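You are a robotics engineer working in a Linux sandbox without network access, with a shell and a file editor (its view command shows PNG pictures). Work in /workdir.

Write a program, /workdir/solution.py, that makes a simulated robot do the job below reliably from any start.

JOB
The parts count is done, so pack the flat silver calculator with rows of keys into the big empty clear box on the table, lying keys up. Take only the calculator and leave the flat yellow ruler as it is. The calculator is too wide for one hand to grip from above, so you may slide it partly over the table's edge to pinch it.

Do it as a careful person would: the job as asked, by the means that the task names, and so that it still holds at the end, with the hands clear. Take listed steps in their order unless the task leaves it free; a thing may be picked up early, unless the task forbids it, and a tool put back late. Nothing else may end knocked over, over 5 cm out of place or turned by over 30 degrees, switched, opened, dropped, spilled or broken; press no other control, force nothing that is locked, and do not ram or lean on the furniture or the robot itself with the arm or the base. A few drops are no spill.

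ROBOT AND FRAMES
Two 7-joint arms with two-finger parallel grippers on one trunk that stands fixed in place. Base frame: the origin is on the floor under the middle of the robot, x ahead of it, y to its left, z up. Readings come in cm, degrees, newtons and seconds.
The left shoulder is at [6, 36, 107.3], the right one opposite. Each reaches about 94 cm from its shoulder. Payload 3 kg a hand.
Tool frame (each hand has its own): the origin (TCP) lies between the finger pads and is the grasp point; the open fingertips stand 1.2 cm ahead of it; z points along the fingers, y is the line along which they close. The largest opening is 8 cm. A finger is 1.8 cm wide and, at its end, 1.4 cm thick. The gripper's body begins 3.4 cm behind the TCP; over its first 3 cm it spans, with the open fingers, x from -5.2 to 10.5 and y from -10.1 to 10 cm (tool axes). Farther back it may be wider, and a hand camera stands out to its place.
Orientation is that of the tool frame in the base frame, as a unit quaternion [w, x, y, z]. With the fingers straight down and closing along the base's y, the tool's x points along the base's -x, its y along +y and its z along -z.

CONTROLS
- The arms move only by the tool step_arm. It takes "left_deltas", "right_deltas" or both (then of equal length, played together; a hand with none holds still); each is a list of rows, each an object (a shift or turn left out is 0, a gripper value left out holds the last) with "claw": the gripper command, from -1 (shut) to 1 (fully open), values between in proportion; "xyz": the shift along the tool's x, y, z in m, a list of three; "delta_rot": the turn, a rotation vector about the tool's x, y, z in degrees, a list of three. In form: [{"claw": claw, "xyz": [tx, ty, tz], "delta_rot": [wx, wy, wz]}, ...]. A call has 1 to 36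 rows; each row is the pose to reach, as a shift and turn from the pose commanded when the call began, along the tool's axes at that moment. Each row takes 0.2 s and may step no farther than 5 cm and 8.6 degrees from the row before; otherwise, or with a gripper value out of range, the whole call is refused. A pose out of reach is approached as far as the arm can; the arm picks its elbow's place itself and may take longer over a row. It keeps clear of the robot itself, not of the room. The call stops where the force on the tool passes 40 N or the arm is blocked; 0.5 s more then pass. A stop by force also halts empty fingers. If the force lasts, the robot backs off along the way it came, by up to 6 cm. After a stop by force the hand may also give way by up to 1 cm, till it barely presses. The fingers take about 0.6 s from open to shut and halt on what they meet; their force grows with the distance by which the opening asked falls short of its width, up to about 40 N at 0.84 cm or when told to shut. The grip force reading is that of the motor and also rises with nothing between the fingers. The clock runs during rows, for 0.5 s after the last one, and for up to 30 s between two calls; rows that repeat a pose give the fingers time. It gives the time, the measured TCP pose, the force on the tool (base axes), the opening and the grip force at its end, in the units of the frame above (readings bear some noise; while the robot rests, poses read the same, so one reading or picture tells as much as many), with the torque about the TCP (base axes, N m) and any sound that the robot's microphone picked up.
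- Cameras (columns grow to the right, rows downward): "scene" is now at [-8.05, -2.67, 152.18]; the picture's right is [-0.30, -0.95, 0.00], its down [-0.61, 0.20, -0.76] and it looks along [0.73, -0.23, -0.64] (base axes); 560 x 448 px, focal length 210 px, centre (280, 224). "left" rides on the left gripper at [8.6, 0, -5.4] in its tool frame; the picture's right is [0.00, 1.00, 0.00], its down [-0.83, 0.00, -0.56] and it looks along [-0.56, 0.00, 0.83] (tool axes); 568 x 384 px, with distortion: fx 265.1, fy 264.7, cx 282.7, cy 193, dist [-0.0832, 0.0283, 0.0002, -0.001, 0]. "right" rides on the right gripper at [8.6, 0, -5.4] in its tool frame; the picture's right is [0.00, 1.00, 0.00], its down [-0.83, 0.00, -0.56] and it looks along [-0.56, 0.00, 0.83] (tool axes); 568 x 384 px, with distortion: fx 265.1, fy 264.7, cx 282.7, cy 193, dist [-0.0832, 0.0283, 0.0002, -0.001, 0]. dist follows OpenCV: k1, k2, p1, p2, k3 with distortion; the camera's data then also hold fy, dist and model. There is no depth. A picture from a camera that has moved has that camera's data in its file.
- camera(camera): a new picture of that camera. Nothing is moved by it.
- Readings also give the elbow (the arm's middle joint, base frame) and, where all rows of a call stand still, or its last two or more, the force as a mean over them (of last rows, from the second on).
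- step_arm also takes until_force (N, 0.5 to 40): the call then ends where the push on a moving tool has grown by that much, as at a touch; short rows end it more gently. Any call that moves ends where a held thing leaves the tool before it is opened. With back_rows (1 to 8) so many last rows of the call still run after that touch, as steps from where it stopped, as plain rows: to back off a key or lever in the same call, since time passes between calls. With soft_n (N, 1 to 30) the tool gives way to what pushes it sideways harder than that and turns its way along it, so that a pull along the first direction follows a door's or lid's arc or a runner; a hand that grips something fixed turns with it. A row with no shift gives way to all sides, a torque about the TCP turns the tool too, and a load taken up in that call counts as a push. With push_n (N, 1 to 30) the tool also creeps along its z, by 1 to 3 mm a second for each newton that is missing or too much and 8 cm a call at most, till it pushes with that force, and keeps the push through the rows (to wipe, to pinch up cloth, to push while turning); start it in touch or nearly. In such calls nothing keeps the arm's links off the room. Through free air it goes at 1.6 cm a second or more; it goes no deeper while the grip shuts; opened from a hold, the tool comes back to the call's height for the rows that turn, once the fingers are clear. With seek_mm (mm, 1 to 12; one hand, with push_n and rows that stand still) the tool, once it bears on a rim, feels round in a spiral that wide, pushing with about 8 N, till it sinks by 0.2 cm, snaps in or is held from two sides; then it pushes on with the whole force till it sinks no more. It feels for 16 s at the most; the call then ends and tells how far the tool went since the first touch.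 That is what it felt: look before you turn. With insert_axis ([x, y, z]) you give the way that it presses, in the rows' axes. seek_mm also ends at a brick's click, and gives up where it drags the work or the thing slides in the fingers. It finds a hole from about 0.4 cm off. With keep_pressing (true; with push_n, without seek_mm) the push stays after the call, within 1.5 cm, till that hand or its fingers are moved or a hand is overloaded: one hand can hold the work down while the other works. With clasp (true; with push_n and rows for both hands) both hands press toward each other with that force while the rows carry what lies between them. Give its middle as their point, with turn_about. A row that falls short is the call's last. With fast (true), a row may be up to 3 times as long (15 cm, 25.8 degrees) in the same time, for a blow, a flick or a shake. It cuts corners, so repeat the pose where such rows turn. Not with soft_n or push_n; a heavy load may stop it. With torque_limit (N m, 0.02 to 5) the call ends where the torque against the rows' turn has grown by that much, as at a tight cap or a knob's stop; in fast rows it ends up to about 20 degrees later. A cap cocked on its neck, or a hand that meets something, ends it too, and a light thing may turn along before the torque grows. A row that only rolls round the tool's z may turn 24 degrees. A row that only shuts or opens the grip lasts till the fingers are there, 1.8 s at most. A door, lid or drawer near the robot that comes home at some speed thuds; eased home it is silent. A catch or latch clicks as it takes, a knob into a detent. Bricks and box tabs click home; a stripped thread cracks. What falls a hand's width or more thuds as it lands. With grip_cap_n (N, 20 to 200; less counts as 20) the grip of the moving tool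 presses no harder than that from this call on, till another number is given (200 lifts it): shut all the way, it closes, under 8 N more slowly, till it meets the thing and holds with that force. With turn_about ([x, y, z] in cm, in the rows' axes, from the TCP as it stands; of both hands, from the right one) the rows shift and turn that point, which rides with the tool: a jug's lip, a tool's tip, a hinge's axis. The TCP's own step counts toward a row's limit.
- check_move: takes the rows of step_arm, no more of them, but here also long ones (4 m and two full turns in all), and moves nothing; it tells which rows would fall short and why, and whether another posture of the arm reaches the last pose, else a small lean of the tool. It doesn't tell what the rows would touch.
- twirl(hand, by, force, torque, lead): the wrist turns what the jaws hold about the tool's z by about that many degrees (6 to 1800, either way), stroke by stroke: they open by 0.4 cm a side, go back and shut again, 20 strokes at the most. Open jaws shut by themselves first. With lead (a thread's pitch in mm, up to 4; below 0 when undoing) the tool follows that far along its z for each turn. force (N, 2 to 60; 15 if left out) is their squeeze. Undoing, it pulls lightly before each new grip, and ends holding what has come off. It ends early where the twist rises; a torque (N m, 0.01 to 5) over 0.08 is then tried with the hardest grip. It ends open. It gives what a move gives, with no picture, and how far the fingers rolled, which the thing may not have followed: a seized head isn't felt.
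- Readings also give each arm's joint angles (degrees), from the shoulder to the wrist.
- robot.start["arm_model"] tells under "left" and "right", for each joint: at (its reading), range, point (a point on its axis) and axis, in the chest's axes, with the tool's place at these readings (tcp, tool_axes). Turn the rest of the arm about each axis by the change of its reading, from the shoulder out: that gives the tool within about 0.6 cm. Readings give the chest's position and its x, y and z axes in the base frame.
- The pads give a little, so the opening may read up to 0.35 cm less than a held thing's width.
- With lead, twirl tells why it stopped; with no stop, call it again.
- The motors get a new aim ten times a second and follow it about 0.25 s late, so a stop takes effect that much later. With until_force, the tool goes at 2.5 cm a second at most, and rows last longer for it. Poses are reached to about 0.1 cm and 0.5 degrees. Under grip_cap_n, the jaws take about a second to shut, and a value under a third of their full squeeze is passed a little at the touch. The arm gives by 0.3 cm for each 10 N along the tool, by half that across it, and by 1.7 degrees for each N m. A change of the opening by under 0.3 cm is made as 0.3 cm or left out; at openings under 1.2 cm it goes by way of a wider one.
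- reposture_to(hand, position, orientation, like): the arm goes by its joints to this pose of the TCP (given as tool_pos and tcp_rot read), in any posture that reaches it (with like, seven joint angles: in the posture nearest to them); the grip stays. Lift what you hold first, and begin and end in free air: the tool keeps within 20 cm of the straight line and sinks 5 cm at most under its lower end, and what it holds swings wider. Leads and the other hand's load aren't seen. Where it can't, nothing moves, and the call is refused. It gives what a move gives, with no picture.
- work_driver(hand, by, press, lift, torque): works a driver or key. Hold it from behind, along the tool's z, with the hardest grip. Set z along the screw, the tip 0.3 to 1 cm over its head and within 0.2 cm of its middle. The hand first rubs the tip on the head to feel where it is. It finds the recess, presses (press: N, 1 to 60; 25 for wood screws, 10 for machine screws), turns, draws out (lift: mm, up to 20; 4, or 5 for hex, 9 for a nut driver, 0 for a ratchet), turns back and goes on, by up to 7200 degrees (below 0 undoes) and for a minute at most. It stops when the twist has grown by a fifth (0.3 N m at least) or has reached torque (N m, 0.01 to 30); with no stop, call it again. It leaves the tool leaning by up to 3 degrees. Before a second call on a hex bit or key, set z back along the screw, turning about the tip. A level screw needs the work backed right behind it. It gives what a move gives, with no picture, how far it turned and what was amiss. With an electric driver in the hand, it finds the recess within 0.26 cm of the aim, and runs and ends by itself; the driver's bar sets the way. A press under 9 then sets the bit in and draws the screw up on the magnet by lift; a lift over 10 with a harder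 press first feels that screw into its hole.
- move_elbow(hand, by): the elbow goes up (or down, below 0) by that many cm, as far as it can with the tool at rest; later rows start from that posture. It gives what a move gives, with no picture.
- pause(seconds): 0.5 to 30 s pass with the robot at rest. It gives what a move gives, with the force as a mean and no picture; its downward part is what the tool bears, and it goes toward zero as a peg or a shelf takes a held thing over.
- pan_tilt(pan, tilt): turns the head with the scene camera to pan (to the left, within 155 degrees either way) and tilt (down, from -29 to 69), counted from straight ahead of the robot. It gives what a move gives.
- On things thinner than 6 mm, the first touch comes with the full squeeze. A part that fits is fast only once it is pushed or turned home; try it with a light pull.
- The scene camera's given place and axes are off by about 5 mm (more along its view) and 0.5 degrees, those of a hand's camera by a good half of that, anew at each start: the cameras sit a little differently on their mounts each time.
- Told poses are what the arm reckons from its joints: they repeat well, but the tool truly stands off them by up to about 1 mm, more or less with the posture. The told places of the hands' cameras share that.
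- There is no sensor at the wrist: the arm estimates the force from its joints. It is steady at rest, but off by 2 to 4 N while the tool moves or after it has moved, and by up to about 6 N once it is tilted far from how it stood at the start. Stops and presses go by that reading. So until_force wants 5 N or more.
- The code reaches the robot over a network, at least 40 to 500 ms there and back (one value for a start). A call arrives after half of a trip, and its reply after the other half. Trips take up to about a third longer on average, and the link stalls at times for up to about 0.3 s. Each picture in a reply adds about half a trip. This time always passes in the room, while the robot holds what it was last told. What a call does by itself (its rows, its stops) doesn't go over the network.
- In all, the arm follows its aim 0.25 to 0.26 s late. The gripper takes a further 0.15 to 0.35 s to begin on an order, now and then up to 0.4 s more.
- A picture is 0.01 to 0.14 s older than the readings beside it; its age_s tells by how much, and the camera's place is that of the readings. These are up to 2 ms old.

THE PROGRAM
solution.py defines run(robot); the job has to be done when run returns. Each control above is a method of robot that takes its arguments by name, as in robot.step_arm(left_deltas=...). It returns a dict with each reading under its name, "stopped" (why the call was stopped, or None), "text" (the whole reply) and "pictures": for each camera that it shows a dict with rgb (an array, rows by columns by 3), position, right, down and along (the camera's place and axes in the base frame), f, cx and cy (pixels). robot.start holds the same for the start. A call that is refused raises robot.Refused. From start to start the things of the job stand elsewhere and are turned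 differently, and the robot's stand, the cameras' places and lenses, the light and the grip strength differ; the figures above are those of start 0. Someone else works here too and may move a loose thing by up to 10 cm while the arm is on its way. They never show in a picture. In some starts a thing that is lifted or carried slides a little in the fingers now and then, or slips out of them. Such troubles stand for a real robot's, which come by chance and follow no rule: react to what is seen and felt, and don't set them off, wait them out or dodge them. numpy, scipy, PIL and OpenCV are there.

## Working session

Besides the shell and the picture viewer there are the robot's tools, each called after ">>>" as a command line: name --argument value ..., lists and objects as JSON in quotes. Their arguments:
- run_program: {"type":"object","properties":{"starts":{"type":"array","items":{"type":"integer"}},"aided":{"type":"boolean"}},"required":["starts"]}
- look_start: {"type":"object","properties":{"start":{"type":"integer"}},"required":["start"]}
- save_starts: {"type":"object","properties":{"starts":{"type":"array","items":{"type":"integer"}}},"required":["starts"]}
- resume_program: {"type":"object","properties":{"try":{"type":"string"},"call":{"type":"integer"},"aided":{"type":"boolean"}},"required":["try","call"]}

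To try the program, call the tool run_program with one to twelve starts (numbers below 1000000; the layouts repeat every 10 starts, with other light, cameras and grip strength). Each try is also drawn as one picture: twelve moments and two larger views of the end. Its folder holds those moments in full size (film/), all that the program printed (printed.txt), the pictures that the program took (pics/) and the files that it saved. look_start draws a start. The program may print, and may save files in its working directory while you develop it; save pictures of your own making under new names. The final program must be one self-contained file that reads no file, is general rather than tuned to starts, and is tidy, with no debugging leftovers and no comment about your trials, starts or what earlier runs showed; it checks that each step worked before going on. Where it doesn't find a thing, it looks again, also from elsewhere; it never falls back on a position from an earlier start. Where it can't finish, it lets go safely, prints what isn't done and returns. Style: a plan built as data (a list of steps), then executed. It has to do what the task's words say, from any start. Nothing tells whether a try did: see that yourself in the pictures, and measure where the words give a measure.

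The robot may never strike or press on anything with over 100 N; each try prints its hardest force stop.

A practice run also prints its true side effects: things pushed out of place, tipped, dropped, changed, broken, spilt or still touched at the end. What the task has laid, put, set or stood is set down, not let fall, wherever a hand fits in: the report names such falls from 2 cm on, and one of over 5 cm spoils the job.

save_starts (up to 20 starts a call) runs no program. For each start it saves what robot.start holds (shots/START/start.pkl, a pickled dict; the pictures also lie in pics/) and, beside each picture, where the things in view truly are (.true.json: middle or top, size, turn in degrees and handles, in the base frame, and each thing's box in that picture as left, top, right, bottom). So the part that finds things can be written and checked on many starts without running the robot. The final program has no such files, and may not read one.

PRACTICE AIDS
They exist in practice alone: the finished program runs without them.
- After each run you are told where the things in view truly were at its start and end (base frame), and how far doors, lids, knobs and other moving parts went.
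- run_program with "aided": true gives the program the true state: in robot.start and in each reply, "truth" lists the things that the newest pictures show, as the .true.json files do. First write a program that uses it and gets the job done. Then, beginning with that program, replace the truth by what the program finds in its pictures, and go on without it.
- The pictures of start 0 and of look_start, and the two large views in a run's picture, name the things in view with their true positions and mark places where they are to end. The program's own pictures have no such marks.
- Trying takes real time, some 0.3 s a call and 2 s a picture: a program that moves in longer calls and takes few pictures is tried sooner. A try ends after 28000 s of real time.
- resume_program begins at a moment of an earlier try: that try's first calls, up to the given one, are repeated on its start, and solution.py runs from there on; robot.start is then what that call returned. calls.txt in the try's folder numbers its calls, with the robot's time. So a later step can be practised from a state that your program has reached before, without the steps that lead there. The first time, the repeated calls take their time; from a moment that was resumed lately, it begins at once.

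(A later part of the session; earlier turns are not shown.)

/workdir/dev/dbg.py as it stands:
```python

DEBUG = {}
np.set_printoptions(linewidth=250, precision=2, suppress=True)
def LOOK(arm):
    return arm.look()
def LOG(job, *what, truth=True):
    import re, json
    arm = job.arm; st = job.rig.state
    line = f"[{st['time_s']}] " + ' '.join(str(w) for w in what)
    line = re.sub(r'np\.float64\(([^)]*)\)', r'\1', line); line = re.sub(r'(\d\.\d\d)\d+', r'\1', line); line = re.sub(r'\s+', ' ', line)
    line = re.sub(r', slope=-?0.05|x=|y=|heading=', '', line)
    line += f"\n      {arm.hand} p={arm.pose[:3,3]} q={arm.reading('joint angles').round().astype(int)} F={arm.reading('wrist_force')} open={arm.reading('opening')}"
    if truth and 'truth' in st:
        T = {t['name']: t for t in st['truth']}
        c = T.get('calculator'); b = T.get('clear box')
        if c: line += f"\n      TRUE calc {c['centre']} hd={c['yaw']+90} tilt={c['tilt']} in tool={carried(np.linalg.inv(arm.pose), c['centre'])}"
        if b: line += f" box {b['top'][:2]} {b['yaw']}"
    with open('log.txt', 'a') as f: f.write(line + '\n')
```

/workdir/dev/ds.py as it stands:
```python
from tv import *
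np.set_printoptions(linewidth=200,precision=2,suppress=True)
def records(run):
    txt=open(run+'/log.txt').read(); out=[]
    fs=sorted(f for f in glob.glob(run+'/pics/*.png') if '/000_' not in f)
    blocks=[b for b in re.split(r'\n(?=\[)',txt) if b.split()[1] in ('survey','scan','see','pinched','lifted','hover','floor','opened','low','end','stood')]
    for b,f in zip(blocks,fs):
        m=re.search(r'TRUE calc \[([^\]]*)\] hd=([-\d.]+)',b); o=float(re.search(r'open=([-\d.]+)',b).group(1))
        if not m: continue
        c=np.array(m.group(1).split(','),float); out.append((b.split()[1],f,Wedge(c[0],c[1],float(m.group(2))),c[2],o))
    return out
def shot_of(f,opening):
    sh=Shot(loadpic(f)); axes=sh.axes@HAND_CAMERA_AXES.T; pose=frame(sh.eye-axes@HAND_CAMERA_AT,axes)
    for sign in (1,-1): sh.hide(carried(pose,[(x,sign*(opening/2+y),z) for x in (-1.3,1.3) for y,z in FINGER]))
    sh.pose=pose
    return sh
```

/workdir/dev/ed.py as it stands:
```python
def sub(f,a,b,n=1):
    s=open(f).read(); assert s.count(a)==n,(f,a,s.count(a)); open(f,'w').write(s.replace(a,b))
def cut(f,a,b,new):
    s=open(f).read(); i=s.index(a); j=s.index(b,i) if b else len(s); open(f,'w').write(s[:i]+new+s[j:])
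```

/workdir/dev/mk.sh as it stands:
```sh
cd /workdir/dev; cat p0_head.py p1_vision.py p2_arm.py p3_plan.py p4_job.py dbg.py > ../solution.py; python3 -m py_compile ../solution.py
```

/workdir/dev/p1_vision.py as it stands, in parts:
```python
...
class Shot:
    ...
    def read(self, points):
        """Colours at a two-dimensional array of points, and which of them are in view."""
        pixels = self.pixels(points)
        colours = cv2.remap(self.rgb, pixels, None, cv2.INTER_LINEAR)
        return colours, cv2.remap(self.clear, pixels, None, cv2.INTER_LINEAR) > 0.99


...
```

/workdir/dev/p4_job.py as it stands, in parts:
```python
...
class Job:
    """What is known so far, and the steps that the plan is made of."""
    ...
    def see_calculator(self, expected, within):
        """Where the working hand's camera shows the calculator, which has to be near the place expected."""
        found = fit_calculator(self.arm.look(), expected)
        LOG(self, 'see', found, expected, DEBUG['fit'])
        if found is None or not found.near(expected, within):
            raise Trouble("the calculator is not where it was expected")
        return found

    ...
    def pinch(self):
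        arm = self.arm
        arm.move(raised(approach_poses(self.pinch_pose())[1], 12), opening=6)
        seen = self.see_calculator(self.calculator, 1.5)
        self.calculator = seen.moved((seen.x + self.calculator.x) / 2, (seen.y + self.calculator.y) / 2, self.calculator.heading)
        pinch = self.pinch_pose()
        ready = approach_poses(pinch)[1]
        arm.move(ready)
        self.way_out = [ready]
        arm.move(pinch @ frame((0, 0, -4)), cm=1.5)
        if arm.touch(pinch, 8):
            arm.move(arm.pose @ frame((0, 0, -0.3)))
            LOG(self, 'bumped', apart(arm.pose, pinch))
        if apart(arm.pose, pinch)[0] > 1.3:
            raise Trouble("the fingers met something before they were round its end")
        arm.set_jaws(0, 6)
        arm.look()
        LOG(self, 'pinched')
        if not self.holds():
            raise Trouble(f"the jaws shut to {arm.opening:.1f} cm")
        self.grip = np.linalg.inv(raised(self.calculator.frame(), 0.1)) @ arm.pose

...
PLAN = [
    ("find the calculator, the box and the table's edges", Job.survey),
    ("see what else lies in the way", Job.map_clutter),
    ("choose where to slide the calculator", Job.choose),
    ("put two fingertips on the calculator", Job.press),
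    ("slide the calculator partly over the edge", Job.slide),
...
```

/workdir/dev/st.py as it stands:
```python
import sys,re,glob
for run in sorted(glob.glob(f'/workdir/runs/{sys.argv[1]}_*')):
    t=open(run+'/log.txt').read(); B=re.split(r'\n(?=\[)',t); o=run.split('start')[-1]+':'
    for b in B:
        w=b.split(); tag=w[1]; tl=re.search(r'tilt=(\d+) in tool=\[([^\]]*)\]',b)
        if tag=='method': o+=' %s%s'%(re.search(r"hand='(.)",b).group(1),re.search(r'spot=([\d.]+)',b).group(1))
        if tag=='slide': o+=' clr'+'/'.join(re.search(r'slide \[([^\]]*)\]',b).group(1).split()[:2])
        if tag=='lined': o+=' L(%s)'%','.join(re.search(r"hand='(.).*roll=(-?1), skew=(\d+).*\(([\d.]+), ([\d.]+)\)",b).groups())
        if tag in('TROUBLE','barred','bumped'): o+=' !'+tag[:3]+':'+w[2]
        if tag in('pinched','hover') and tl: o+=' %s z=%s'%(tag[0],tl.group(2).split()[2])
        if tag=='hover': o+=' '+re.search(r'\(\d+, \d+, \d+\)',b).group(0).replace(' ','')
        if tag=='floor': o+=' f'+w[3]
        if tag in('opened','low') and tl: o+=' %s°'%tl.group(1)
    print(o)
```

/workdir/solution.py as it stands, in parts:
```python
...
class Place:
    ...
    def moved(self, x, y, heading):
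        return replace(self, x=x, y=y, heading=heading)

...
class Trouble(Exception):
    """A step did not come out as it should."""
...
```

>>> run_program --starts '[62,70,71,72,73,74,75,77]' --aided true

```text
start 62: the program ran to its end; ended at 93 s after 46 calls; force stops 0; side effects: none; picture: runs/024_start62/film.png
truly, at the start (base frame, cm): calculator middle [49.6, 9.2, 76.0], turned 51.0 degrees; clear box top [72.1, -3.6, 75.4], turned 76.0 degrees; ruler middle [118.3, 37.5, 75.1], turned 159.0 degrees; hand brush middle [63.4, 28.5, 78.9], turned 45.0 degrees; big clear box middle [72.1, -3.6, 77.7], turned 76.0 degrees; finished cord lock middle [82.6, -30.3, 76.0], turned 114.0 degrees; finished cord lock middle [83.9, -27.2, 76.0], turned 143.0 degrees; cord lock button middle [85.8, -24.9, 76.0], slid to -0.0 (shut 0.0, open 0.4); finished cord lock middle [86.5, -24.6, 76.0], turned -63.0 degrees; cord lock button middle [84.5, -32.2, 76.0], slid to -0.0 (shut 0.0, open 0.4); finished cord lock middle [84.4, -33.0, 76.0], turned 171.0 degrees; finished cord lock middle [86.1, -29.1, 76.0], turned 120.0 degrees; finished cord lock middle [88.4, -26.4, 76.0], turned 131.0 degrees; red plate middle [88.4, -29.5, 76.1], turned -45.0 degrees; finished cord lock middle [90.5, -23.8, 76.0], turned 57.0 degrees; cord lock button middle [88.9, -30.4, 76.0], slid to -0.0 (shut 0.0, open 0.4)
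truly, at the end (base frame, cm): calculator middle [73.3, 0.9, 76.4], turned 166.0 degrees; clear box top [72.2, -3.5, 75.4], turned 76.0 degrees; ruler middle [118.3, 37.5, 75.1], turned 159.0 degrees; big clear box middle [72.2, -3.5, 77.7], turned 76.0 degrees; hand brush middle [63.4, 28.5, 78.9], turned 45.0 degrees; kitchen scale tare button middle [84.6, 10.8, 76.9], slid to -0.0 (shut 0.0, open 0.2)
truly, parts that move: cord lock button slides from 0 (shut) to 4 (open) mm: -0 at the start, -0 to -0 on the way, -0 at the end; kitchen scale tare button slides from 0 (shut) to 2 (open) mm: -0 at the start, -0 to -0 on the way, -0 at the end
The calculator lies keys up in the box.

start 70: the program ran to its end; ended at 89 s after 43 calls; force stops 0; side effects: none; picture: runs/024_start70/film.png
truly, at the start (base frame, cm): calculator middle [69.9, -4.1, 76.0], turned 57.0 degrees; clear box top [85.8, -11.7, 75.4], turned 45.0 degrees; ruler middle [115.5, 27.1, 75.1], turned -52.0 degrees; hand brush middle [76.0, 18.0, 78.9], turned 45.0 degrees
truly, at the end (base frame, cm): calculator middle [88.7, -8.9, 76.4], turned 134.0 degrees; clear box top [86.0, -11.7, 75.4], turned 45.0 degrees; ruler middle [115.5, 27.1, 75.1], turned -52.0 degrees; big clear box middle [86.0, -11.7, 77.7], turned 45.0 degrees; kitchen scale tare button middle [97.1, 0.3, 76.9], slid to -0.0 (shut 0.0, open 0.2); hand brush middle [76.0, 18.0, 78.9], turned 45.0 degrees; cord lock button middle [95.0, -30.1, 76.0], slid to -0.0 (shut 0.0, open 0.4); finished cord lock middle [94.5, -30.8, 76.0], turned 143.0 degrees; cord lock button middle [96.4, -28.5, 76.0], slid to -0.0 (shut 0.0, open 0.4); finished cord lock middle [97.1, -28.1, 76.0], turned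 -63.0 degrees; finished cord lock middle [93.2, -33.8, 76.0], turned 114.0 degrees; cord lock button middle [93.9, -33.5, 76.0], slid to -0.0 (shut 0.0, open 0.4); finished cord lock middle [96.7, -32.7, 76.0], turned 120.0 degrees; finished cord lock middle [99.1, -29.9, 76.0], turned 131.0 degrees; cord lock button middle [97.4, -32.3, 76.0], slid to -0.0 (shut 0.0, open 0.4); cord lock button middle [99.6, -29.4, 76.0], slid to -0.0 (shut 0.0, open 0.4)
truly, parts that move: kitchen scale tare button slides from 0 (shut) to 2 (open) mm: -0 at the start, -0 to -0 on the way, -0 at the end; cord lock button slides from 0 (shut) to 4 (open) mm: -0 at the start, -0 to -0 on the way, -0 at the end
The calculator lies keys up in the box.

start 71: the program ran to its end; ended at 208 s after 95 calls; force stops 0; side effects: none; picture: runs/024_start71/film.png
truly, at the start (base frame, cm): calculator middle [59.0, 4.7, 76.0], turned 175.0 degrees; clear box top [80.8, -8.1, 75.4], turned 88.0 degrees; ruler middle [112.3, 44.5, 75.1], turned 128.0 degrees; hand brush middle [74.8, 23.9, 78.9], turned 45.0 degrees; finished cord lock middle [86.1, -33.9, 76.0], turned 114.0 degrees; finished cord lock middle [87.4, -30.8, 76.0], turned 143.0 degrees; finished cord lock middle [87.9, -36.5, 76.0], turned 171.0 degrees; finished cord lock middle [89.6, -32.7, 76.0], turned 120.0 degrees; cord lock button middle [89.3, -28.5, 76.0], slid to -0.0 (shut 0.0, open 0.4); finished cord lock middle [90.0, -28.1, 76.0], turned -63.0 degrees; red plate middle [91.9, -33.1, 76.1], turned -45.0 degrees; finished cord lock middle [92.0, -29.9, 76.0], turned 131.0 degrees; cord lock button middle [92.4, -33.9, 76.0], slid to -0.0 (shut 0.0, open 0.4); finished cord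 lock middle [92.8, -33.3, 76.0], turned -34.0 degrees; big clear box middle [80.8, -8.1, 77.7], turned 88.0 degrees; finished cord lock middle [94.0, -27.4, 76.0], turned 57.0 degrees
truly, at the end (base frame, cm): calculator middle [80.5, -3.4, 76.4], turned -2.0 degrees; clear box top [80.7, -7.8, 75.4], turned 88.0 degrees; ruler middle [112.3, 44.5, 75.1], turned 128.0 degrees; big clear box middle [80.7, -7.8, 77.7], turned 88.0 degrees; cord lock button middle [89.3, -28.5, 76.0], slid to -0.0 (shut 0.0, open 0.4); cord lock button middle [87.9, -30.2, 76.0], slid to -0.0 (shut 0.0, open 0.4); finished cord lock middle [87.4, -30.8, 76.0], turned 143.0 degrees; finished cord lock middle [90.0, -28.1, 76.0], turned -63.0 degrees; finished cord lock middle [86.1, -33.9, 76.0], turned 114.0 degrees; cord lock button middle [86.9, -33.5, 76.0], slid to -0.0 (shut 0.0, open 0.4); kitchen scale tare button middle [95.9, 6.1, 76.9], slid to -0.0 (shut 0.0, open 0.2); hand brush middle [74.8, 23.9, 78.9], turned 45.0 degrees; finished cord lock middle [92.0, -29.9, 76.0], turned 131.0 degrees; finished cord lock middle [89.6, -32.7, 76.0], turned 120.0 degrees; finished cord lock middle [94.0, -27.4, 76.0], turned 57.0 degrees; cord lock button middle [92.6, -29.4, 76.0], slid to -0.0 (shut 0.0, open 0.4)
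truly, parts that move: cord lock button slides from 0 (shut) to 4 (open) mm: -0 at the start, -0 to -0 on the way, -0 at the end; kitchen scale tare button slides from 0 (shut) to 2 (open) mm: -0 at the start, -0 to -0 on the way, -0 at the end
Could not put two fingertips on the calculator: the calculator is not where it was expected.
Could not pinch the calculator's free end: the calculator is not where it was expected.
Could not pinch the calculator's free end: the calculator is not where it was expected.
The calculator lies keys up in the box.

start 72: the program ran to its end; ended at 93 s after 44 calls; force stops 0; side effects: none; picture: runs/024_start72/film.png
truly, at the start (base frame, cm): calculator middle [49.6, 9.2, 76.0], turned 51.0 degrees; clear box top [72.1, -3.6, 75.4], turned 76.0 degrees; ruler middle [118.3, 37.5, 75.1], turned 159.0 degrees; hand brush middle [63.4, 28.5, 78.9], turned 45.0 degrees; kitchen scale middle [86.8, 20.8, 75.9], turned -45.0 degrees; kitchen scale tare button middle [84.6, 10.8, 76.9], slid to -0.0 (shut 0.0, open 0.2); big clear box middle [72.1, -3.6, 77.7], turned 76.0 degrees; finished cord lock middle [82.6, -30.3, 76.0], turned 114.0 degrees; finished cord lock middle [83.9, -27.2, 76.0], turned 143.0 degrees; cord lock button middle [85.8, -24.9, 76.0], slid to -0.0 (shut 0.0, open 0.4); finished cord lock middle [84.4, -33.0, 76.0], turned 171.0 degrees; finished cord lock middle [86.5, -24.6, 76.0], turned -63.0 degrees; finished cord lock middle [86.1, -29.1, 76.0], turned 120.0 degrees; finished cord lock middle [88.4, -26.4, 76.0], turned 131.0 degrees
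truly, at the end (base frame, cm): calculator middle [73.4, 0.7, 76.4], turned 166.0 degrees; clear box top [72.1, -3.6, 75.4], turned 76.0 degrees; ruler middle [118.3, 37.5, 75.1], turned 159.0 degrees; big clear box middle [72.1, -3.6, 77.7], turned 76.0 degrees; hand brush middle [63.4, 28.5, 78.9], turned 45.0 degrees; kitchen scale tare button middle [84.6, 10.8, 76.9], slid to -0.0 (shut 0.0, open 0.2)
truly, parts that move: kitchen scale tare button slides from 0 (shut) to 2 (open) mm: -0 at the start, -0 to -0 on the way, -0 at the end; cord lock button slides from 0 (shut) to 4 (open) mm: -0 at the start, -0 to -0 on the way, -0 at the end
The calculator lies keys up in the box.

start 73: the program ran to its end; ended at 84 s after 44 calls; force stops 0; side effects: none; picture: runs/024_start73/film.png
truly, at the start (base frame, cm): calculator middle [54.4, 11.3, 76.0], turned -132.0 degrees; clear box top [76.7, -4.2, 75.4], turned -93.0 degrees; ruler middle [107.2, 34.0, 75.1], turned -62.0 degrees; big clear box middle [76.7, -4.2, 77.7], turned -93.0 degrees; hand brush middle [71.3, 27.8, 78.9], turned 45.0 degrees; finished cord lock middle [89.7, -30.3, 76.0], turned 114.0 degrees; finished cord lock middle [91.0, -27.2, 76.0], turned 143.0 degrees; cord lock button middle [92.8, -24.9, 76.0], slid to -0.0 (shut 0.0, open 0.4); finished cord lock middle [93.5, -24.6, 76.0], turned -63.0 degrees; cord lock button middle [91.6, -32.2, 76.0], slid to -0.0 (shut 0.0, open 0.4); finished cord lock middle [91.5, -33.0, 76.0], turned 171.0 degrees; finished cord lock middle [93.1, -29.1, 76.0], turned 120.0 degrees; finished cord lock middle [95.5, -26.3, 76.0], turned 131.0 degrees; red plate middle [95.5, -29.5, 76.1], turned -45.0 degrees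; cord lock button middle [95.9, -30.4, 76.0], slid to -0.0 (shut 0.0, open 0.4); finished cord lock middle [97.5, -23.8, 76.0], turned 57.0 degrees
truly, at the end (base frame, cm): calculator middle [76.4, -8.9, 76.4], turned 177.0 degrees; clear box top [76.6, -4.4, 75.4], turned -93.0 degrees; ruler middle [107.2, 34.0, 75.1], turned -62.0 degrees; big clear box middle [76.6, -4.4, 77.7], turned -93.0 degrees; hand brush middle [71.3, 27.8, 78.9], turned 45.0 degrees; kitchen scale tare button middle [92.4, 10.0, 76.9], slid to -0.0 (shut 0.0, open 0.2)
truly, parts that move: cord lock button slides from 0 (shut) to 4 (open) mm: -0 at the start, -0 to -0 on the way, -0 at the end; kitchen scale tare button slides from 0 (shut) to 2 (open) mm: -0 at the start, -0 to -0 on the way, -0 at the end
The calculator lies keys up in the box.

start 74: the program ran to its end; ended at 146 s after 57 calls; force stops 0; side effects: none; picture: runs/024_start74/film.png
truly, at the start (base frame, cm): calculator middle [64.8, 5.7, 76.0], turned -134.0 degrees; clear box top [86.3, 4.2, 75.4], turned -132.0 degrees; ruler middle [130.0, 40.7, 75.1], turned 128.0 degrees; hand brush middle [78.1, 34.3, 78.9], turned 45.0 degrees
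truly, at the end (base frame, cm): calculator middle [89.1, 7.9, 76.4], turned -43.0 degrees; clear box top [86.4, 4.4, 75.4], turned -132.0 degrees; ruler middle [130.0, 40.7, 75.1], turned 128.0 degrees; big clear box middle [86.4, 4.4, 77.7], turned -132.0 degrees; kitchen scale tare button middle [99.2, 16.5, 76.9], slid to -0.0 (shut 0.0, open 0.2); hand brush middle [78.1, 34.3, 78.9], turned 45.0 degrees; cord lock button middle [92.8, -17.9, 76.0], slid to -0.0 (shut 0.0, open 0.4); finished cord lock middle [93.5, -17.5, 76.0], turned -63.0 degrees; cord lock button middle [91.5, -19.5, 76.0], slid to -0.0 (shut 0.0, open 0.4); finished cord lock middle [91.0, -20.1, 76.0], turned 143.0 degrees; finished cord lock middle [89.7, -23.2, 76.0], turned 114.0 degrees; cord lock button middle [90.4, -22.9, 76.0], slid to -0.0 (shut 0.0, open 0.4); finished cord lock middle [97.5, -16.8, 76.0], turned 57.0 degrees; finished cord lock middle [95.5, -19.3, 76.0], turned 131.0 degrees; cord lock button middle [96.1, -18.8, 76.0], slid to -0.0 (shut 0.0, open 0.4); finished cord lock middle [93.1, -22.0, 76.0], turned 120.0 degrees
truly, parts that move: cord lock button slides from 0 (shut) to 4 (open) mm: -0 at the start, -0 to -0 on the way, -0 at the end; kitchen scale tare button slides from 0 (shut) to 2 (open) mm: -0 at the start, -0 to -0 on the way, -0 at the end
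Could not put two fingertips on the calculator: the calculator is not where it was expected.
The calculator lies keys up in the box.

start 75: the program ran to its end; ended at 116 s after 53 calls; force stops 0; side effects: none; picture: runs/024_start75/film.png
truly, at the start (base frame, cm): calculator middle [61.0, -1.4, 76.0], turned -126.0 degrees; clear box top [80.0, -13.5, 75.4], turned 51.0 degrees; ruler middle [111.4, 33.1, 75.1], turned -29.0 degrees; hand brush middle [74.8, 17.1, 78.9], turned 45.0 degrees; big clear box middle [80.0, -13.5, 77.7], turned 51.0 degrees; finished cord lock middle [86.1, -33.9, 76.0], turned 114.0 degrees; finished cord lock middle [87.4, -30.8, 76.0], turned 143.0 degrees; finished cord lock middle [87.9, -36.5, 76.0], turned 171.0 degrees
truly, at the end (base frame, cm): calculator middle [82.3, -10.2, 76.4], turned 142.0 degrees; clear box top [80.0, -13.5, 75.4], turned 51.0 degrees; ruler middle [111.4, 33.1, 75.1], turned -29.0 degrees; big clear box middle [80.0, -13.5, 77.7], turned 51.0 degrees; finished cord lock middle [87.4, -30.8, 76.0], turned 143.0 degrees; cord lock button middle [87.9, -30.2, 76.0], slid to -0.0 (shut 0.0, open 0.4); cord lock button middle [89.3, -28.5, 76.0], slid to -0.0 (shut 0.0, open 0.4); finished cord lock middle [90.0, -28.1, 76.0], turned -63.0 degrees; finished cord lock middle [86.1, -33.9, 76.0], turned 114.0 degrees; cord lock button middle [86.9, -33.5, 76.0], slid to -0.0 (shut 0.0, open 0.4); finished cord lock middle [89.6, -32.7, 76.0], turned 120.0 degrees; cord lock button middle [90.3, -32.3, 76.0], slid to -0.0 (shut 0.0, open 0.4); hand brush middle [74.8, 17.1, 78.9], turned 45.0 degrees; finished cord lock middle [92.0, -29.9, 76.0], turned 131.0 degrees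; cord lock button middle [92.6, -29.4, 76.0], slid to -0.0 (shut 0.0, open 0.4); cord lock button middle [88.0, -35.8, 76.0], slid to -0.0 (shut 0.0, open 0.4)
truly, parts that move: kitchen scale tare button slides from 0 (shut) to 2 (open) mm: -0 at the start, -0 to -0 on the way, -0 at the end; cord lock button slides from 0 (shut) to 4 (open) mm: -0 at the start, -0 to -0 on the way, -0 at the end
Could not put two fingertips on the calculator: the fingers did not meet the calculator's top.
The calculator lies keys up in the box.

start 77: the program ran to its end; ended at 86 s after 44 calls; force stops 0; side effects: none; picture: runs/024_start77/film.png
truly, at the start (base frame, cm): calculator middle [57.8, 11.4, 76.0], turned -9.0 degrees; clear box top [78.5, -5.1, 75.4], turned 148.0 degrees; ruler middle [125.0, 25.5, 75.1], turned -61.0 degrees; hand brush middle [78.2, 27.2, 78.9], turned 45.0 degrees; big clear box middle [78.5, -5.1, 77.7], turned 148.0 degrees; finished cord lock middle [89.7, -30.3, 76.0], turned 114.0 degrees; finished cord lock middle [91.0, -27.3, 76.0], turned 143.0 degrees; cord lock button middle [91.5, -26.6, 76.0], slid to -0.0 (shut 0.0, open 0.4); cord lock button middle [92.8, -25.0, 76.0], slid to -0.0 (shut 0.0, open 0.4); finished cord lock middle [91.5, -33.0, 76.0], turned 171.0 degrees; finished cord lock middle [93.5, -24.6, 76.0], turned -63.0 degrees; finished cord lock middle [93.1, -29.2, 76.0], turned 120.0 degrees
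truly, at the end (base frame, cm): calculator middle [82.6, -7.4, 76.4], turned 58.0 degrees; clear box top [78.7, -5.2, 75.4], turned 148.0 degrees; ruler middle [125.0, 25.5, 75.1], turned -61.0 degrees; big clear box middle [78.7, -5.2, 77.7], turned 148.0 degrees
truly, parts that move: cord lock button slides from 0 (shut) to 4 (open) mm: -0 at the start, -0 to -0 on the way, -0 at the end; kitchen scale tare button slides from 0 (shut) to 2 (open) mm: -0 at the start, -0 to -0 on the way, -0 at the end
The calculator lies keys up in the box.
```

```bash
cd /workdir/dev; python3 st.py 024; grep -A2 -E '^\[[0-9.]+\] (see|TROUBLE|lined|scan)' ../runs/024_start71/log.txt | grep -v '^--' | cut -c1-170 | head -64; python3 - <<'E'
from ds import *
for r in records('../runs/024_start71'): print(r[0],r[1][-14:],end='; ')
E
```

```text
62: r5.6 clr3.75/3.7 L(r,1,0,12.32,19.91) p z=5.16 h z=5.13 (14,57,78) f0.09 f-0.02 30° 17°
70: r4.0 clr0.9/1.8 L(r,1,0,12.66,30.38) p z=4.53 h z=4.68 (15,56,78) f-0.58 f-0.04 29° 17°
71: r4.0 clr3.9/2.3 !TRO:put r5.6 clr0.9/2.05 L(r,1,0,12.68,24.58) !TRO:pinch r5.6 clr10./7.39 L(r,1,0,12.72,23.61) !TRO:pinch r5.6 clr10./7.64 L(r,1,0,12.71,23.42) p z=5.6 h z=5.64 (21,48,69) f0.51 f-0.11 30° 11°
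72: r5.6 clr3.5/3.85 L(r,1,0,12.29,20.59) p z=4.86 h z=4.82 (16,53,80) f0.02 f-0.04 31° 17°
73: l5.6 clr4.25/0.35 L(l,-1,0,12.85,19.41) p z=5.4 h z=5.46 (19,50,71) f0.48 f0.02 30° 12°
74: l5.6 clr2./6. !TRO:put l5.6 clr2.75/5.05 L(l,-1,15,19.58,8.78) p z=5.17 h z=5.52 (19,53,74) f0.01 f-0.05 30° 13°
75: r5.6 clr1.75/2.3 !TRO:put r5.6 clr5.1/2.3 L(r,1,0,12.52,15.45) p z=5.17 h z=5.14 (21,55,76) f-0.15 f0.07 29° 17°
77: l5.6 clr5.9/2.65 L(l,-1,15,20.68,30.71) p z=5.52 h z=5.47 (21,49,70) f-0.26 f-0.12 30° 13°
[11.4] scan Wedge(58.95, 5.07, 264.37) Place(42.32, 7.63, -45.20) 0.87 (array([113, 116]), array([116, 116]))
      right p=[ 40.53   7.8  113.  ] q=[ 20 -12  38 131 -50  43 -88] F=[ 2.   0.8 -4. ] open=7.99
      TRUE calc [59.0, 4.7, 76.0] hd=265.0 tilt=0 in tool=[-14.83   3.18  38.6 ] box [80.8, -8.1] 88.0
[26.4] see Wedge(59.55, 4.65, 443.71) Wedge(58.95, 5.07, 444.37) 0.89
      right p=[59.28  9.06 86.56] q=[ 25  42  18  91 -16  50 -36] F=[ 1.4 -0.6  1.1] open=7.0
      TRUE calc [59.0, 4.7, 76.0] hd=265.0 tilt=0 in tool=[ 4.34 -0.14 10.57] box [80.8, -8.1] 88.0
[30.7] see None Wedge(59.55, 4.65, 443.71) 0.11
      right p=[60.09  8.6  77.79] q=[ 27  51  15  88 -18  43 -34] F=[1.3 1.4 0.6] open=7.0
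      TRUE calc [66.3, 6.5, 76.0] hd=265.0 tilt=0 in tool=[ 1.39 -6.4   1.83] box [80.8, -8.1] 88.0
[30.7] TROUBLE put two fingertips on the calculator the calculator is not where it was expected
      right p=[60.09  8.6  77.79] q=[ 27  51  15  88 -18  43 -34] F=[1.3 1.4 0.6] open=7.0
      TRUE calc [66.3, 6.5, 76.0] hd=265.0 tilt=0 in tool=[ 1.39 -6.4   1.83] box [80.8, -8.1] 88.0
[40.9] scan Wedge(66.45, 7.07, 264.51) Place(42.34, 7.66, -45.19) 0.85 (array([113, 116]), array([116, 116]))
      right p=[ 40.48   7.62 113.01] q=[ 18 -13  39 131 -49  43 -88] F=[ 1.9  1.9 -1.9] open=7.0
      TRUE calc [66.3, 6.5, 76.0] hd=265.0 tilt=0 in tool=[-9.95  1.17 44.01] box [80.8, -8.1] 88.0
[55.4] see Wedge(66.02, 6.57, 263.93) Wedge(66.45, 7.07, 264.51) 0.77
      right p=[65.95  1.53 87.05] q=[ 68  54 -48  86  43  60 105] F=[ 1.   0.4 -1.2] open=7.0
      TRUE calc [66.3, 6.5, 76.0] hd=265.0 tilt=0 in tool=[ 4.97 -0.09 11.06] box [80.8, -8.1] 88.0
[59.9] see Wedge(66.20, 6.18, 267.33) Wedge(66.02, 6.57, 263.93) 0.79
      right p=[65.46  1.02 78.22] q=[ 65  60 -42  86  47  52 104] F=[1.8 0.8 0.1] open=7.0
      TRUE calc [66.3, 6.5, 76.0] hd=265.0 tilt=0 in tool=[5.54 0.26 2.22] box [80.8, -8.1] 88.0
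[75.8] see Wedge(56.37, -2.62, 427.09) Wedge(56.07, -2.66, 426.80) 0.92
      right p=[56.22 -2.65 99.18] q=[ 47  14 -14 112   4  54 -36] F=[ 0.8 -0.4 -0.8] open=7.0
      TRUE calc [56.0, -2.5, 76.0] hd=67.0 tilt=0 in tool=[-0.03  0.22 23.18] box [80.8, -8.1] 88.0
[79.8] lined Hold(hand='right', roll=1, skew=0, box_87.77) (12.68, 24.58)
      right p=[ 51.75 -13.75  98.47] q=[ -9   7  16 149 118  79 -70] F=[ 3.1  4.8 -2.3] open=7.0
[81.2] see Wedge(55.02, -3.41, 426.29) Wedge(56.37, -2.62, 427.09) 0.79
      right p=[ 51.59 -13.7   87.58] q=[ -8  27  13 143 115  82 -83] F=[ 3.6  4.  -3.4] open=5.98
      TRUE calc [56.0, -2.5, 76.0] hd=67.0 tilt=0 in tool=[  0.31 -11.97  11.64] box [80.8, -8.1] 88.0
[81.2] TROUBLE pinch the calculator's free end the calculator is not where it was expected
      right p=[ 51.59 -13.7   87.58] q=[ -8  27  13 143 115  82 -83] F=[ 3.6  4.  -3.4] open=5.98
      TRUE calc [56.0, -2.5, 76.0] hd=67.0 tilt=0 in tool=[  0.31 -11.97  11.64] box [80.8, -8.1] 88.0
[94.6] scan Wedge(55.91, -2.01, 66.72) Place(42.37, 7.64, -45.22) 0.89 (array([100, 116]), array([116, 116]))
      right p=[ 40.37   7.64 112.99] q=[ 18 -13  40 131 -48  43 -89] F=[ 2.5  0.4 -1.2] open=7.0
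      TRUE calc [56.0, -2.5, 76.0] hd=67.0 tilt=0 in tool=[-16.49  10.14  36.61] box [80.8, -8.1] 88.0
[105.0] see Wedge(56.38, -2.66, 67.73) Wedge(55.91, -2.01, 66.72) 0.93
      right p=[58.1   3.18 87.1 ] q=[ 22  33  17 104 -13  45 -22] F=[ 2.  -0.9 -1.3] open=7.0
      TRUE calc [56.0, -2.5, 76.0] hd=67.0 tilt=0 in tool=[ 6.07 -0.28 11.09] box [80.8, -8.1] 88.0
[109.5] see Wedge(56.56, -2.18, 69.54) Wedge(56.38, -2.66, 67.73) 0.86
      right p=[58.51  2.54 78.18] q=[ 23  43  14 102 -16  37 -22] F=[-0.9 -0.9 -0.6] open=7.0
      TRUE calc [56.1, -2.4, 76.0] hd=67.0 tilt=0 in tool=[5.48 0.39 2.19] box [80.8, -8.1] 88.0
[115.3] see Wedge(56.21, -2.62, 66.17) Wedge(56.10, -2.69, 66.77) 0.92
      right p=[56.07 -2.66 99.1 ] q=[ 15  14  20 113  -6  53 -29] F=[ 3.2 -0.2 -2.2] open=7.0
      TRUE calc [55.8, -2.5, 76.0] hd=66.0 tilt=0 in tool=[ 0.1   0.35 23.1 ] box [80.8, -8.1] 88.0
[119.6] lined Hold(hand='right', roll=1, skew=0, box_87.77) (12.72, 23.61)
      right p=[ 51.35 -13.61  98.43] q=[ -8   6  16 150 119  78 -70] F=[ 4.1  4.4 -1.2] open=7.0
[121.0] see Wedge(54.85, -3.42, 64.99) Wedge(56.21, -2.62, 66.17) 0.78
      right p=[ 51.3  -13.67  87.62] q=[-10  27  15 144 116  82 -84] F=[ 3.4  6.2 -3.2] open=5.98
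      TRUE calc [55.8, -2.5, 76.0] hd=66.0 tilt=0 in tool=[  0.44 -12.05  11.6 ] box [80.8, -8.1] 88.0
[121.0] TROUBLE pinch the calculator's free end the calculator is not where it was expected
      right p=[ 51.3  -13.67  87.62] q=[-10  27  15 144 116  82 -84] F=[ 3.4  6.2 -3.2] open=5.98
      TRUE calc [55.8, -2.5, 76.0] hd=66.0 tilt=0 in tool=[  0.44 -12.05  11.6 ] box [80.8, -8.1] 88.0
[134.4] scan Wedge(55.72, -1.99, 65.73) Place(42.31, 7.66, -45.17) 0.88 (array([102, 116]), array([116, 116]))
      right p=[ 40.52   7.61 112.98] q=[ 21 -12  37 131 -50  44 -88] F=[ 3.8  1.2 -1.8] open=7.0
      TRUE calc [55.8, -2.5, 76.0] hd=66.0 tilt=0 in tool=[-16.96  10.03  36.26] box [80.8, -8.1] 88.0
[144.4] see Wedge(56.22, -2.68, 65.91) Wedge(55.72, -1.99, 65.73) 0.94
      right p=[58.05  3.17 87.26] q=[ 22  33  16 104 -13  45 -21] F=[ 1.9 -0.2 -0.7] open=7.0
      TRUE calc [55.8, -2.5, 76.0] hd=66.0 tilt=0 in tool=[ 6.1  -0.26 11.26] box [80.8, -8.1] 88.0
[148.7] see Wedge(56.42, -2.19, 68.21) Wedge(56.22, -2.68, 65.91) 0.86
      right p=[58.55  2.52 78.19] q=[ 23  43  14 102 -16  37 -20] F=[ 4.  -1.  -0.3] open=7.0
      TRUE calc [55.9, -2.4, 76.0] hd=66.0 tilt=0 in tool=[5.57 0.43 2.2 ] box [80.8, -8.1] 88.0
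[154.3] see Wedge(56.10, -2.67, 66.20) Wedge(56.04, -2.66, 66.82) 0.92
      right p=[55.98 -2.63 99.1 ] q=[ 15  14  20 113  -6  53 -29] F=[ 2.3  0.6 -0.8] open=7.0
      TRUE calc [55.7, -2.5, 76.0] hd=66.0 tilt=0 in tool=[ 0.07  0.36 23.1 ] box [80.8, -8.1] 88.0
survey /004_right.png; scan /007_right.png; see /011_right.png; see /015_right.png; survey /019_right.png; scan /022_right.png; see /026_right.png; see /030_right.png; see /037_right.png; see /042_right.png; survey /047_right.png; scan /050_right.png; see /054_right.png; see /058_right.png; see /063_right.png; see /067_right.png; survey /072_right.png; scan /075_right.png; see /079_right.png; see /082_right.png; see /087_right.png; see /092_right.png; pinched /098_right.png; lifted /100_right.png; hover /102_right.png; floor /106_right.png; floor /110_right.png; opened /112_right.png; low /114_right.png; end /120_right.png; 
```

```bash
cd /workdir/dev; cat > /tmp/a.py <<'E'
import re,glob,numpy as np
np.set_printoptions(precision=2,suppress=True,linewidth=200)
w=lambda a,p=360:(a+p/2)%p-p/2
E={'close':[],'touch':[],'top':[],'side':[]}
for run in sorted(glob.glob('/workdir/runs/0[12]*_*')):
    try: B=re.split(r'\n(?=\[)',open(run+'/log.txt').read())
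    except: continue
    if int(run.split('/')[-1][:3])<14: continue
    tags=[b.split()[1] for b in B]
    def err(b):
        m=re.search(r'see Wedge\(([-\d.]+), ([-\d.]+), ([-\d.]+)',b); t=re.search(r'TRUE calc \[([-\d.]+), ([-\d.]+), [-\d.]+\] hd=([-\d.]+)',b)
        if not m or not t: return None
        m=np.array(m.groups(),float); t=np.array(t.groups(),float); h=np.radians(m[2]); d=m[:2]-t[:2]
        return [d@[np.cos(h),np.sin(h)],d@[-np.sin(h),np.cos(h)],w(m[2]-t[2],180)]
    for i in range(4,len(B)-1):
        if tags[i]=='lined' and tags[i+1]=='see' and tags[i-4:i]==['see','touch','see','see']:
            e=[err(B[k]) for k in (i-4,i-2,i-1,i+1)]
            if all(x is not None for x in e):
                for k,x in zip(E,e): E[k].append(x)
for k in E: a=E[k]=np.array(E[k]); print(k,len(a),'mean',a.mean(0),'sd',a.std(0),'max',abs(a).max(0))
for s in (0,.2,.3,.4,.5,.6): a=(1-s)*E['top']+s*E['side']; print(s,a.mean(0),a.std(0),abs(a).max(0))
for s in (0,.3,.5,.7,1): a=(1-s)*E['close']+s*E['touch']; print(s,a.mean(0),a.std(0),abs(a).max(0))
print(np.sort(np.hypot(*(E['top']-E['side'])[:,:2].T))[-6:],np.sort(np.hypot(*(E['close']-E['touch'])[:,:2].T))[-6:],np.sort(abs(E['close']-E['touch'])[:,2])[-6:])
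E
python3 /tmp/a.py
```

```text
close 34 mean [ 0.05 -0.07  0.01] sd [0.23 0.21 0.7 ] max [0.53 0.46 1.52]
touch 34 mean [ 0.16 -0.03  0.34] sd [0.27 0.22 1.57] max [0.59 0.47 3.47]
top 34 mean [ 0.04 -0.08  0.27] sd [0.23 0.23 0.46] max [0.55 0.52 1.26]
side 34 mean [-0.13  0.02 -0.13] sd [0.53 0.33 0.81] max [1.24 0.64 1.63]
0 [ 0.04 -0.08  0.27] [0.23 0.23 0.46] [0.55 0.52 1.26]
0.2 [ 0.   -0.06  0.19] [0.22 0.18 0.41] [0.47 0.46 1.18]
0.3 [-0.01 -0.05  0.15] [0.24 0.16 0.42] [0.47 0.43 1.23]
0.4 [-0.03 -0.04  0.11] [0.26 0.16 0.44] [0.49 0.44 1.27]
0.5 [-0.05 -0.03  0.07] [0.3  0.17 0.48] [0.6  0.47 1.32]
0.6 [-0.07 -0.02  0.03] [0.34 0.19 0.53] [0.72 0.51 1.37]
0 [ 0.05 -0.07  0.01] [0.23 0.21 0.7 ] [0.53 0.46 1.52]
0.3 [ 0.08 -0.06  0.11] [0.22 0.21 0.83] [0.54 0.44 2.1 ]
0.5 [ 0.1  -0.05  0.18] [0.22 0.21 1.01] [0.56 0.43 2.5 ]
0.7 [ 0.13 -0.04  0.24] [0.23 0.21 1.22] [0.57 0.44 2.89]
1 [ 0.16 -0.03  0.34] [0.27 0.22 1.57] [0.59 0.47 3.47]
[1.04 1.08 1.19 1.42 1.56 1.57] [0.39 0.41 0.42 0.46 0.52 0.53] [1.92 1.95 1.95 2.12 2.3  3.4 ]
```

```bash
cd /workdir/dev; python3 - <<'E'
from ed import *
sub('p4_job.py','''        seen = self.see_calculator(self.calculator, 1.5)
        self.calculator = seen.moved((seen.x + self.calculator.x) / 2, (seen.y + self.calculator.y) / 2, self.calculator.heading)
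''','''        self.see_calculator(self.calculator, 2.5)
''')
E
sh mk.sh; cat >> ../solution.py <<'E'
_stand = Job.stand; N = [0]
def stand(self):
    N[0] += 1
    if N[0] == 1: raise Trouble("forced at hover")
    _stand(self)
    if N[0] == 2: raise Trouble("forced at floor")
PLAN[[s for a, s in PLAN].index(_stand)] = ("stand", stand)
E
```

```text
(no output)
```

>>> run_program --starts '[80,83,84,88]' --aided true

```text
start 80: the program ran to its end; ended at 139 s after 68 calls; force stops 1, the hardest at 68 N; side effects: clear box was pushed out of place; calculator is still touched; clear box is still touched; picture: runs/025_start80/film.png
truly, at the start (base frame, cm): calculator middle [69.9, -4.1, 76.0], turned 57.0 degrees; clear box top [85.8, -11.7, 75.4], turned 45.0 degrees; ruler middle [115.5, 27.1, 75.1], turned -52.0 degrees; hand brush middle [76.0, 18.0, 78.9], turned 45.0 degrees; big clear box middle [85.8, -11.7, 77.7], turned 45.0 degrees
truly, at the end (base frame, cm): calculator middle [67.8, -7.7, 81.0], turned 156.0 degrees; clear box top [69.5, -5.6, 77.0], turned 113.0 degrees; ruler middle [115.5, 27.1, 75.1], turned -52.0 degrees; big clear box middle [69.0, -6.1, 79.2], turned 113.0 degrees; finished cord lock middle [94.5, -30.8, 76.0], turned 143.0 degrees; hand brush middle [76.0, 18.0, 78.9], turned 45.0 degrees; cord lock button middle [96.4, -28.5, 76.0], slid to -0.0 (shut 0.0, open 0.4); finished cord lock middle [93.2, -33.9, 76.0], turned 114.0 degrees; finished cord lock middle [97.1, -28.1, 76.0], turned -63.0 degrees; finished cord lock middle [96.7, -32.7, 76.0], turned 120.0 degrees; finished cord lock middle [99.0, -29.9, 76.0], turned 131.0 degrees; finished cord lock middle [95.0, -36.5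, 76.0], turned 171.0 degrees; finished cord lock middle [101.1, -27.4, 76.0], turned 57.0 degrees; red plate middle [99.0, -33.1, 76.1], turned -45.0 degrees; finished cord lock middle [99.9, -33.3, 76.0], turned -34.0 degrees; kitchen scale middle [99.3, 10.2, 75.9], turned -45.0 degrees
truly, parts that move: kitchen scale tare button slides from 0 (shut) to 2 (open) mm: -0 at the start, -0 to -0 on the way, -0 at the end; cord lock button slides from 0 (shut) to 4 (open) mm: -0 at the start, -0 to -0 on the way, -0 at the end
Could not stand: forced at hover.
Could not stand: forced at floor.
Could not withdraw the hand: the right arm was stopped: stopped in row 23 (right hand): the force on the tool passed its limit at 68 N (the readings are from after the stop); the commanded pose is now the measured one.
Not done: the calculator is not packed into the box.

start 83: the program ran to its end; ended at 268 s after 124 calls; force stops 0; side effects: brush tipped; clear box tipped; brush on the floor; clear box was pushed out of place; brush was pushed out of place; brush was dropped, not set down; picture: runs/025_start83/film.png
truly, at the start (base frame, cm): calculator middle [54.4, 11.2, 76.0], turned -132.0 degrees; clear box top [76.7, -4.2, 75.4], turned -93.0 degrees; ruler middle [107.2, 33.9, 75.1], turned -62.0 degrees; hand brush middle [71.3, 27.7, 78.9], turned 45.0 degrees; big clear box middle [76.7, -4.2, 77.7], turned -93.0 degrees; finished cord lock middle [89.7, -30.3, 76.0], turned 114.0 degrees; finished cord lock middle [91.0, -27.3, 76.0], turned 143.0 degrees; finished cord lock middle [91.5, -33.0, 76.0], turned 171.0 degrees; cord lock button middle [92.8, -25.0, 76.0], slid to -0.0 (shut 0.0, open 0.4); finished cord lock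 middle [93.1, -29.2, 76.0], turned 120.0 degrees; finished cord lock middle [93.5, -24.6, 76.0], turned -63.0 degrees; finished cord lock middle [95.5, -26.4, 76.0], turned 131.0 degrees; red plate middle [95.5, -29.6, 76.1], turned -45.0 degrees; cord lock button middle [95.9, -30.4, 76.0], slid to -0.0 (shut 0.0, open 0.4); finished cord lock middle [96.4, -29.7, 76.0], turned -34.0 degrees; finished cord lock middle [97.5, -23.9, 76.0], turned 57.0 degrees
truly, at the end (base frame, cm): calculator middle [53.2, 13.4, 76.1], turned -156.0 degrees; clear box top [57.0, 3.5, 81.5], turned -145.0 degrees; ruler middle [107.2, 33.9, 75.1], turned -62.0 degrees; big clear box middle [55.7, 5.4, 81.7], turned -145.0 degrees
truly, parts that move: cord lock button slides from 0 (shut) to 4 (open) mm: -0 at the start, -0 to -0 on the way, -0 at the end; kitchen scale tare button slides from 0 (shut) to 2 (open) mm: -0 at the start, -0 to -0 on the way, -0 at the end
Could not stand: forced at hover.
Could not stand: forced at floor.
Could not find the calculator, the box and the table's edges: no view shows the box.
Could not find the calculator, the box and the table's edges: no view shows the box.
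Could not find the calculator, the box and the table's edges: no view shows the box.
Could not find the calculator, the box and the table's edges: no view shows the box.
Not done: the calculator is not packed into the box.

start 84: the program ran to its end; ended at 156 s after 73 calls; force stops 1, the hardest at 48 N; side effects: clear box was pushed out of place; clear box is still touched; calculator is still touched; picture: runs/025_start84/film.png
truly, at the start (base frame, cm): calculator middle [64.8, 5.7, 76.0], turned -134.0 degrees; clear box top [86.3, 4.2, 75.4], turned -132.0 degrees; ruler middle [130.0, 40.7, 75.1], turned 128.0 degrees; hand brush middle [78.1, 34.3, 78.9], turned 45.0 degrees; finished cord lock middle [89.7, -23.2, 76.0], turned 114.0 degrees; finished cord lock middle [91.0, -20.1, 76.0], turned 143.0 degrees; finished cord lock middle [91.5, -25.9, 76.0], turned 171.0 degrees; cord lock button middle [92.8, -17.9, 76.0], slid to -0.0 (shut 0.0, open 0.4); finished cord lock middle [93.1, -22.0, 76.0], turned 120.0 degrees; finished cord lock middle [93.5, -17.5, 76.0], turned -63.0 degrees
truly, at the end (base frame, cm): calculator middle [63.1, 6.4, 81.7], turned -44.0 degrees; ruler middle [130.0, 40.7, 75.1], turned 128.0 degrees; big clear box middle [65.0, 9.7, 78.0], turned -81.0 degrees; hand brush middle [78.1, 34.3, 78.9], turned 45.0 degrees; kitchen scale tare button middle [99.2, 16.5, 76.9], slid to -0.0 (shut 0.0, open 0.2); finished cord lock middle [91.5, -25.9, 76.0], turned 171.0 degrees; red plate middle [95.5, -22.4, 76.1], turned -45.0 degrees
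truly, parts that move: cord lock button slides from 0 (shut) to 4 (open) mm: -0 at the start, -0 to -0 on the way, -0 at the end; kitchen scale tare button slides from 0 (shut) to 2 (open) mm: -0 at the start, -0 to -0 on the way, -0 at the end
Could not stand: forced at hover.
Could not stand: forced at floor.
Could not withdraw the hand: the left arm was stopped: stopped in row 27 (left hand): the force on the tool passed its limit at 48 N (the readings are from after the stop); the commanded pose is now the measured one.
Not done: the calculator is not packed into the box.

start 88: the program ran to its end; ended at 254 s after 113 calls; force stops 0; side effects: calculator on the floor; clear box was pushed out of place; picture: runs/025_start88/film.png
truly, at the start (base frame, cm): calculator middle [55.8, 3.9, 76.0], turned -110.0 degrees; clear box top [83.1, -4.6, 75.4], turned 154.0 degrees; ruler middle [124.7, 28.4, 75.1], turned 139.0 degrees; hand brush middle [84.4, 26.4, 78.9], turned 45.0 degrees; big clear box middle [83.1, -4.6, 77.7], turned 154.0 degrees
truly, at the end (base frame, cm): calculator middle [45.6, 57.8, 1.0], turned -114.0 degrees; clear box top [73.0, 2.6, 75.4], turned 155.0 degrees; ruler middle [124.7, 28.4, 75.1], turned 139.0 degrees
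truly, parts that move: cord lock button slides from 0 (shut) to 4 (open) mm: -0 at the start, -0 to -0 on the way, -0 at the end; kitchen scale tare button slides from 0 (shut) to 2 (open) mm: -0 at the start, -0 to -0 on the way, -0 at the end
Could not put two fingertips on the calculator: the calculator is not where it was expected.
Could not stand: forced at hover.
Could not stand: forced at floor.
Could not put two fingertips on the calculator: the calculator is not where it was expected.
Could not put two fingertips on the calculator: the calculator is not where it was expected.
Could not put two fingertips on the calculator: the calculator is not where it was expected.
Not done: the calculator is not packed into the box.
```

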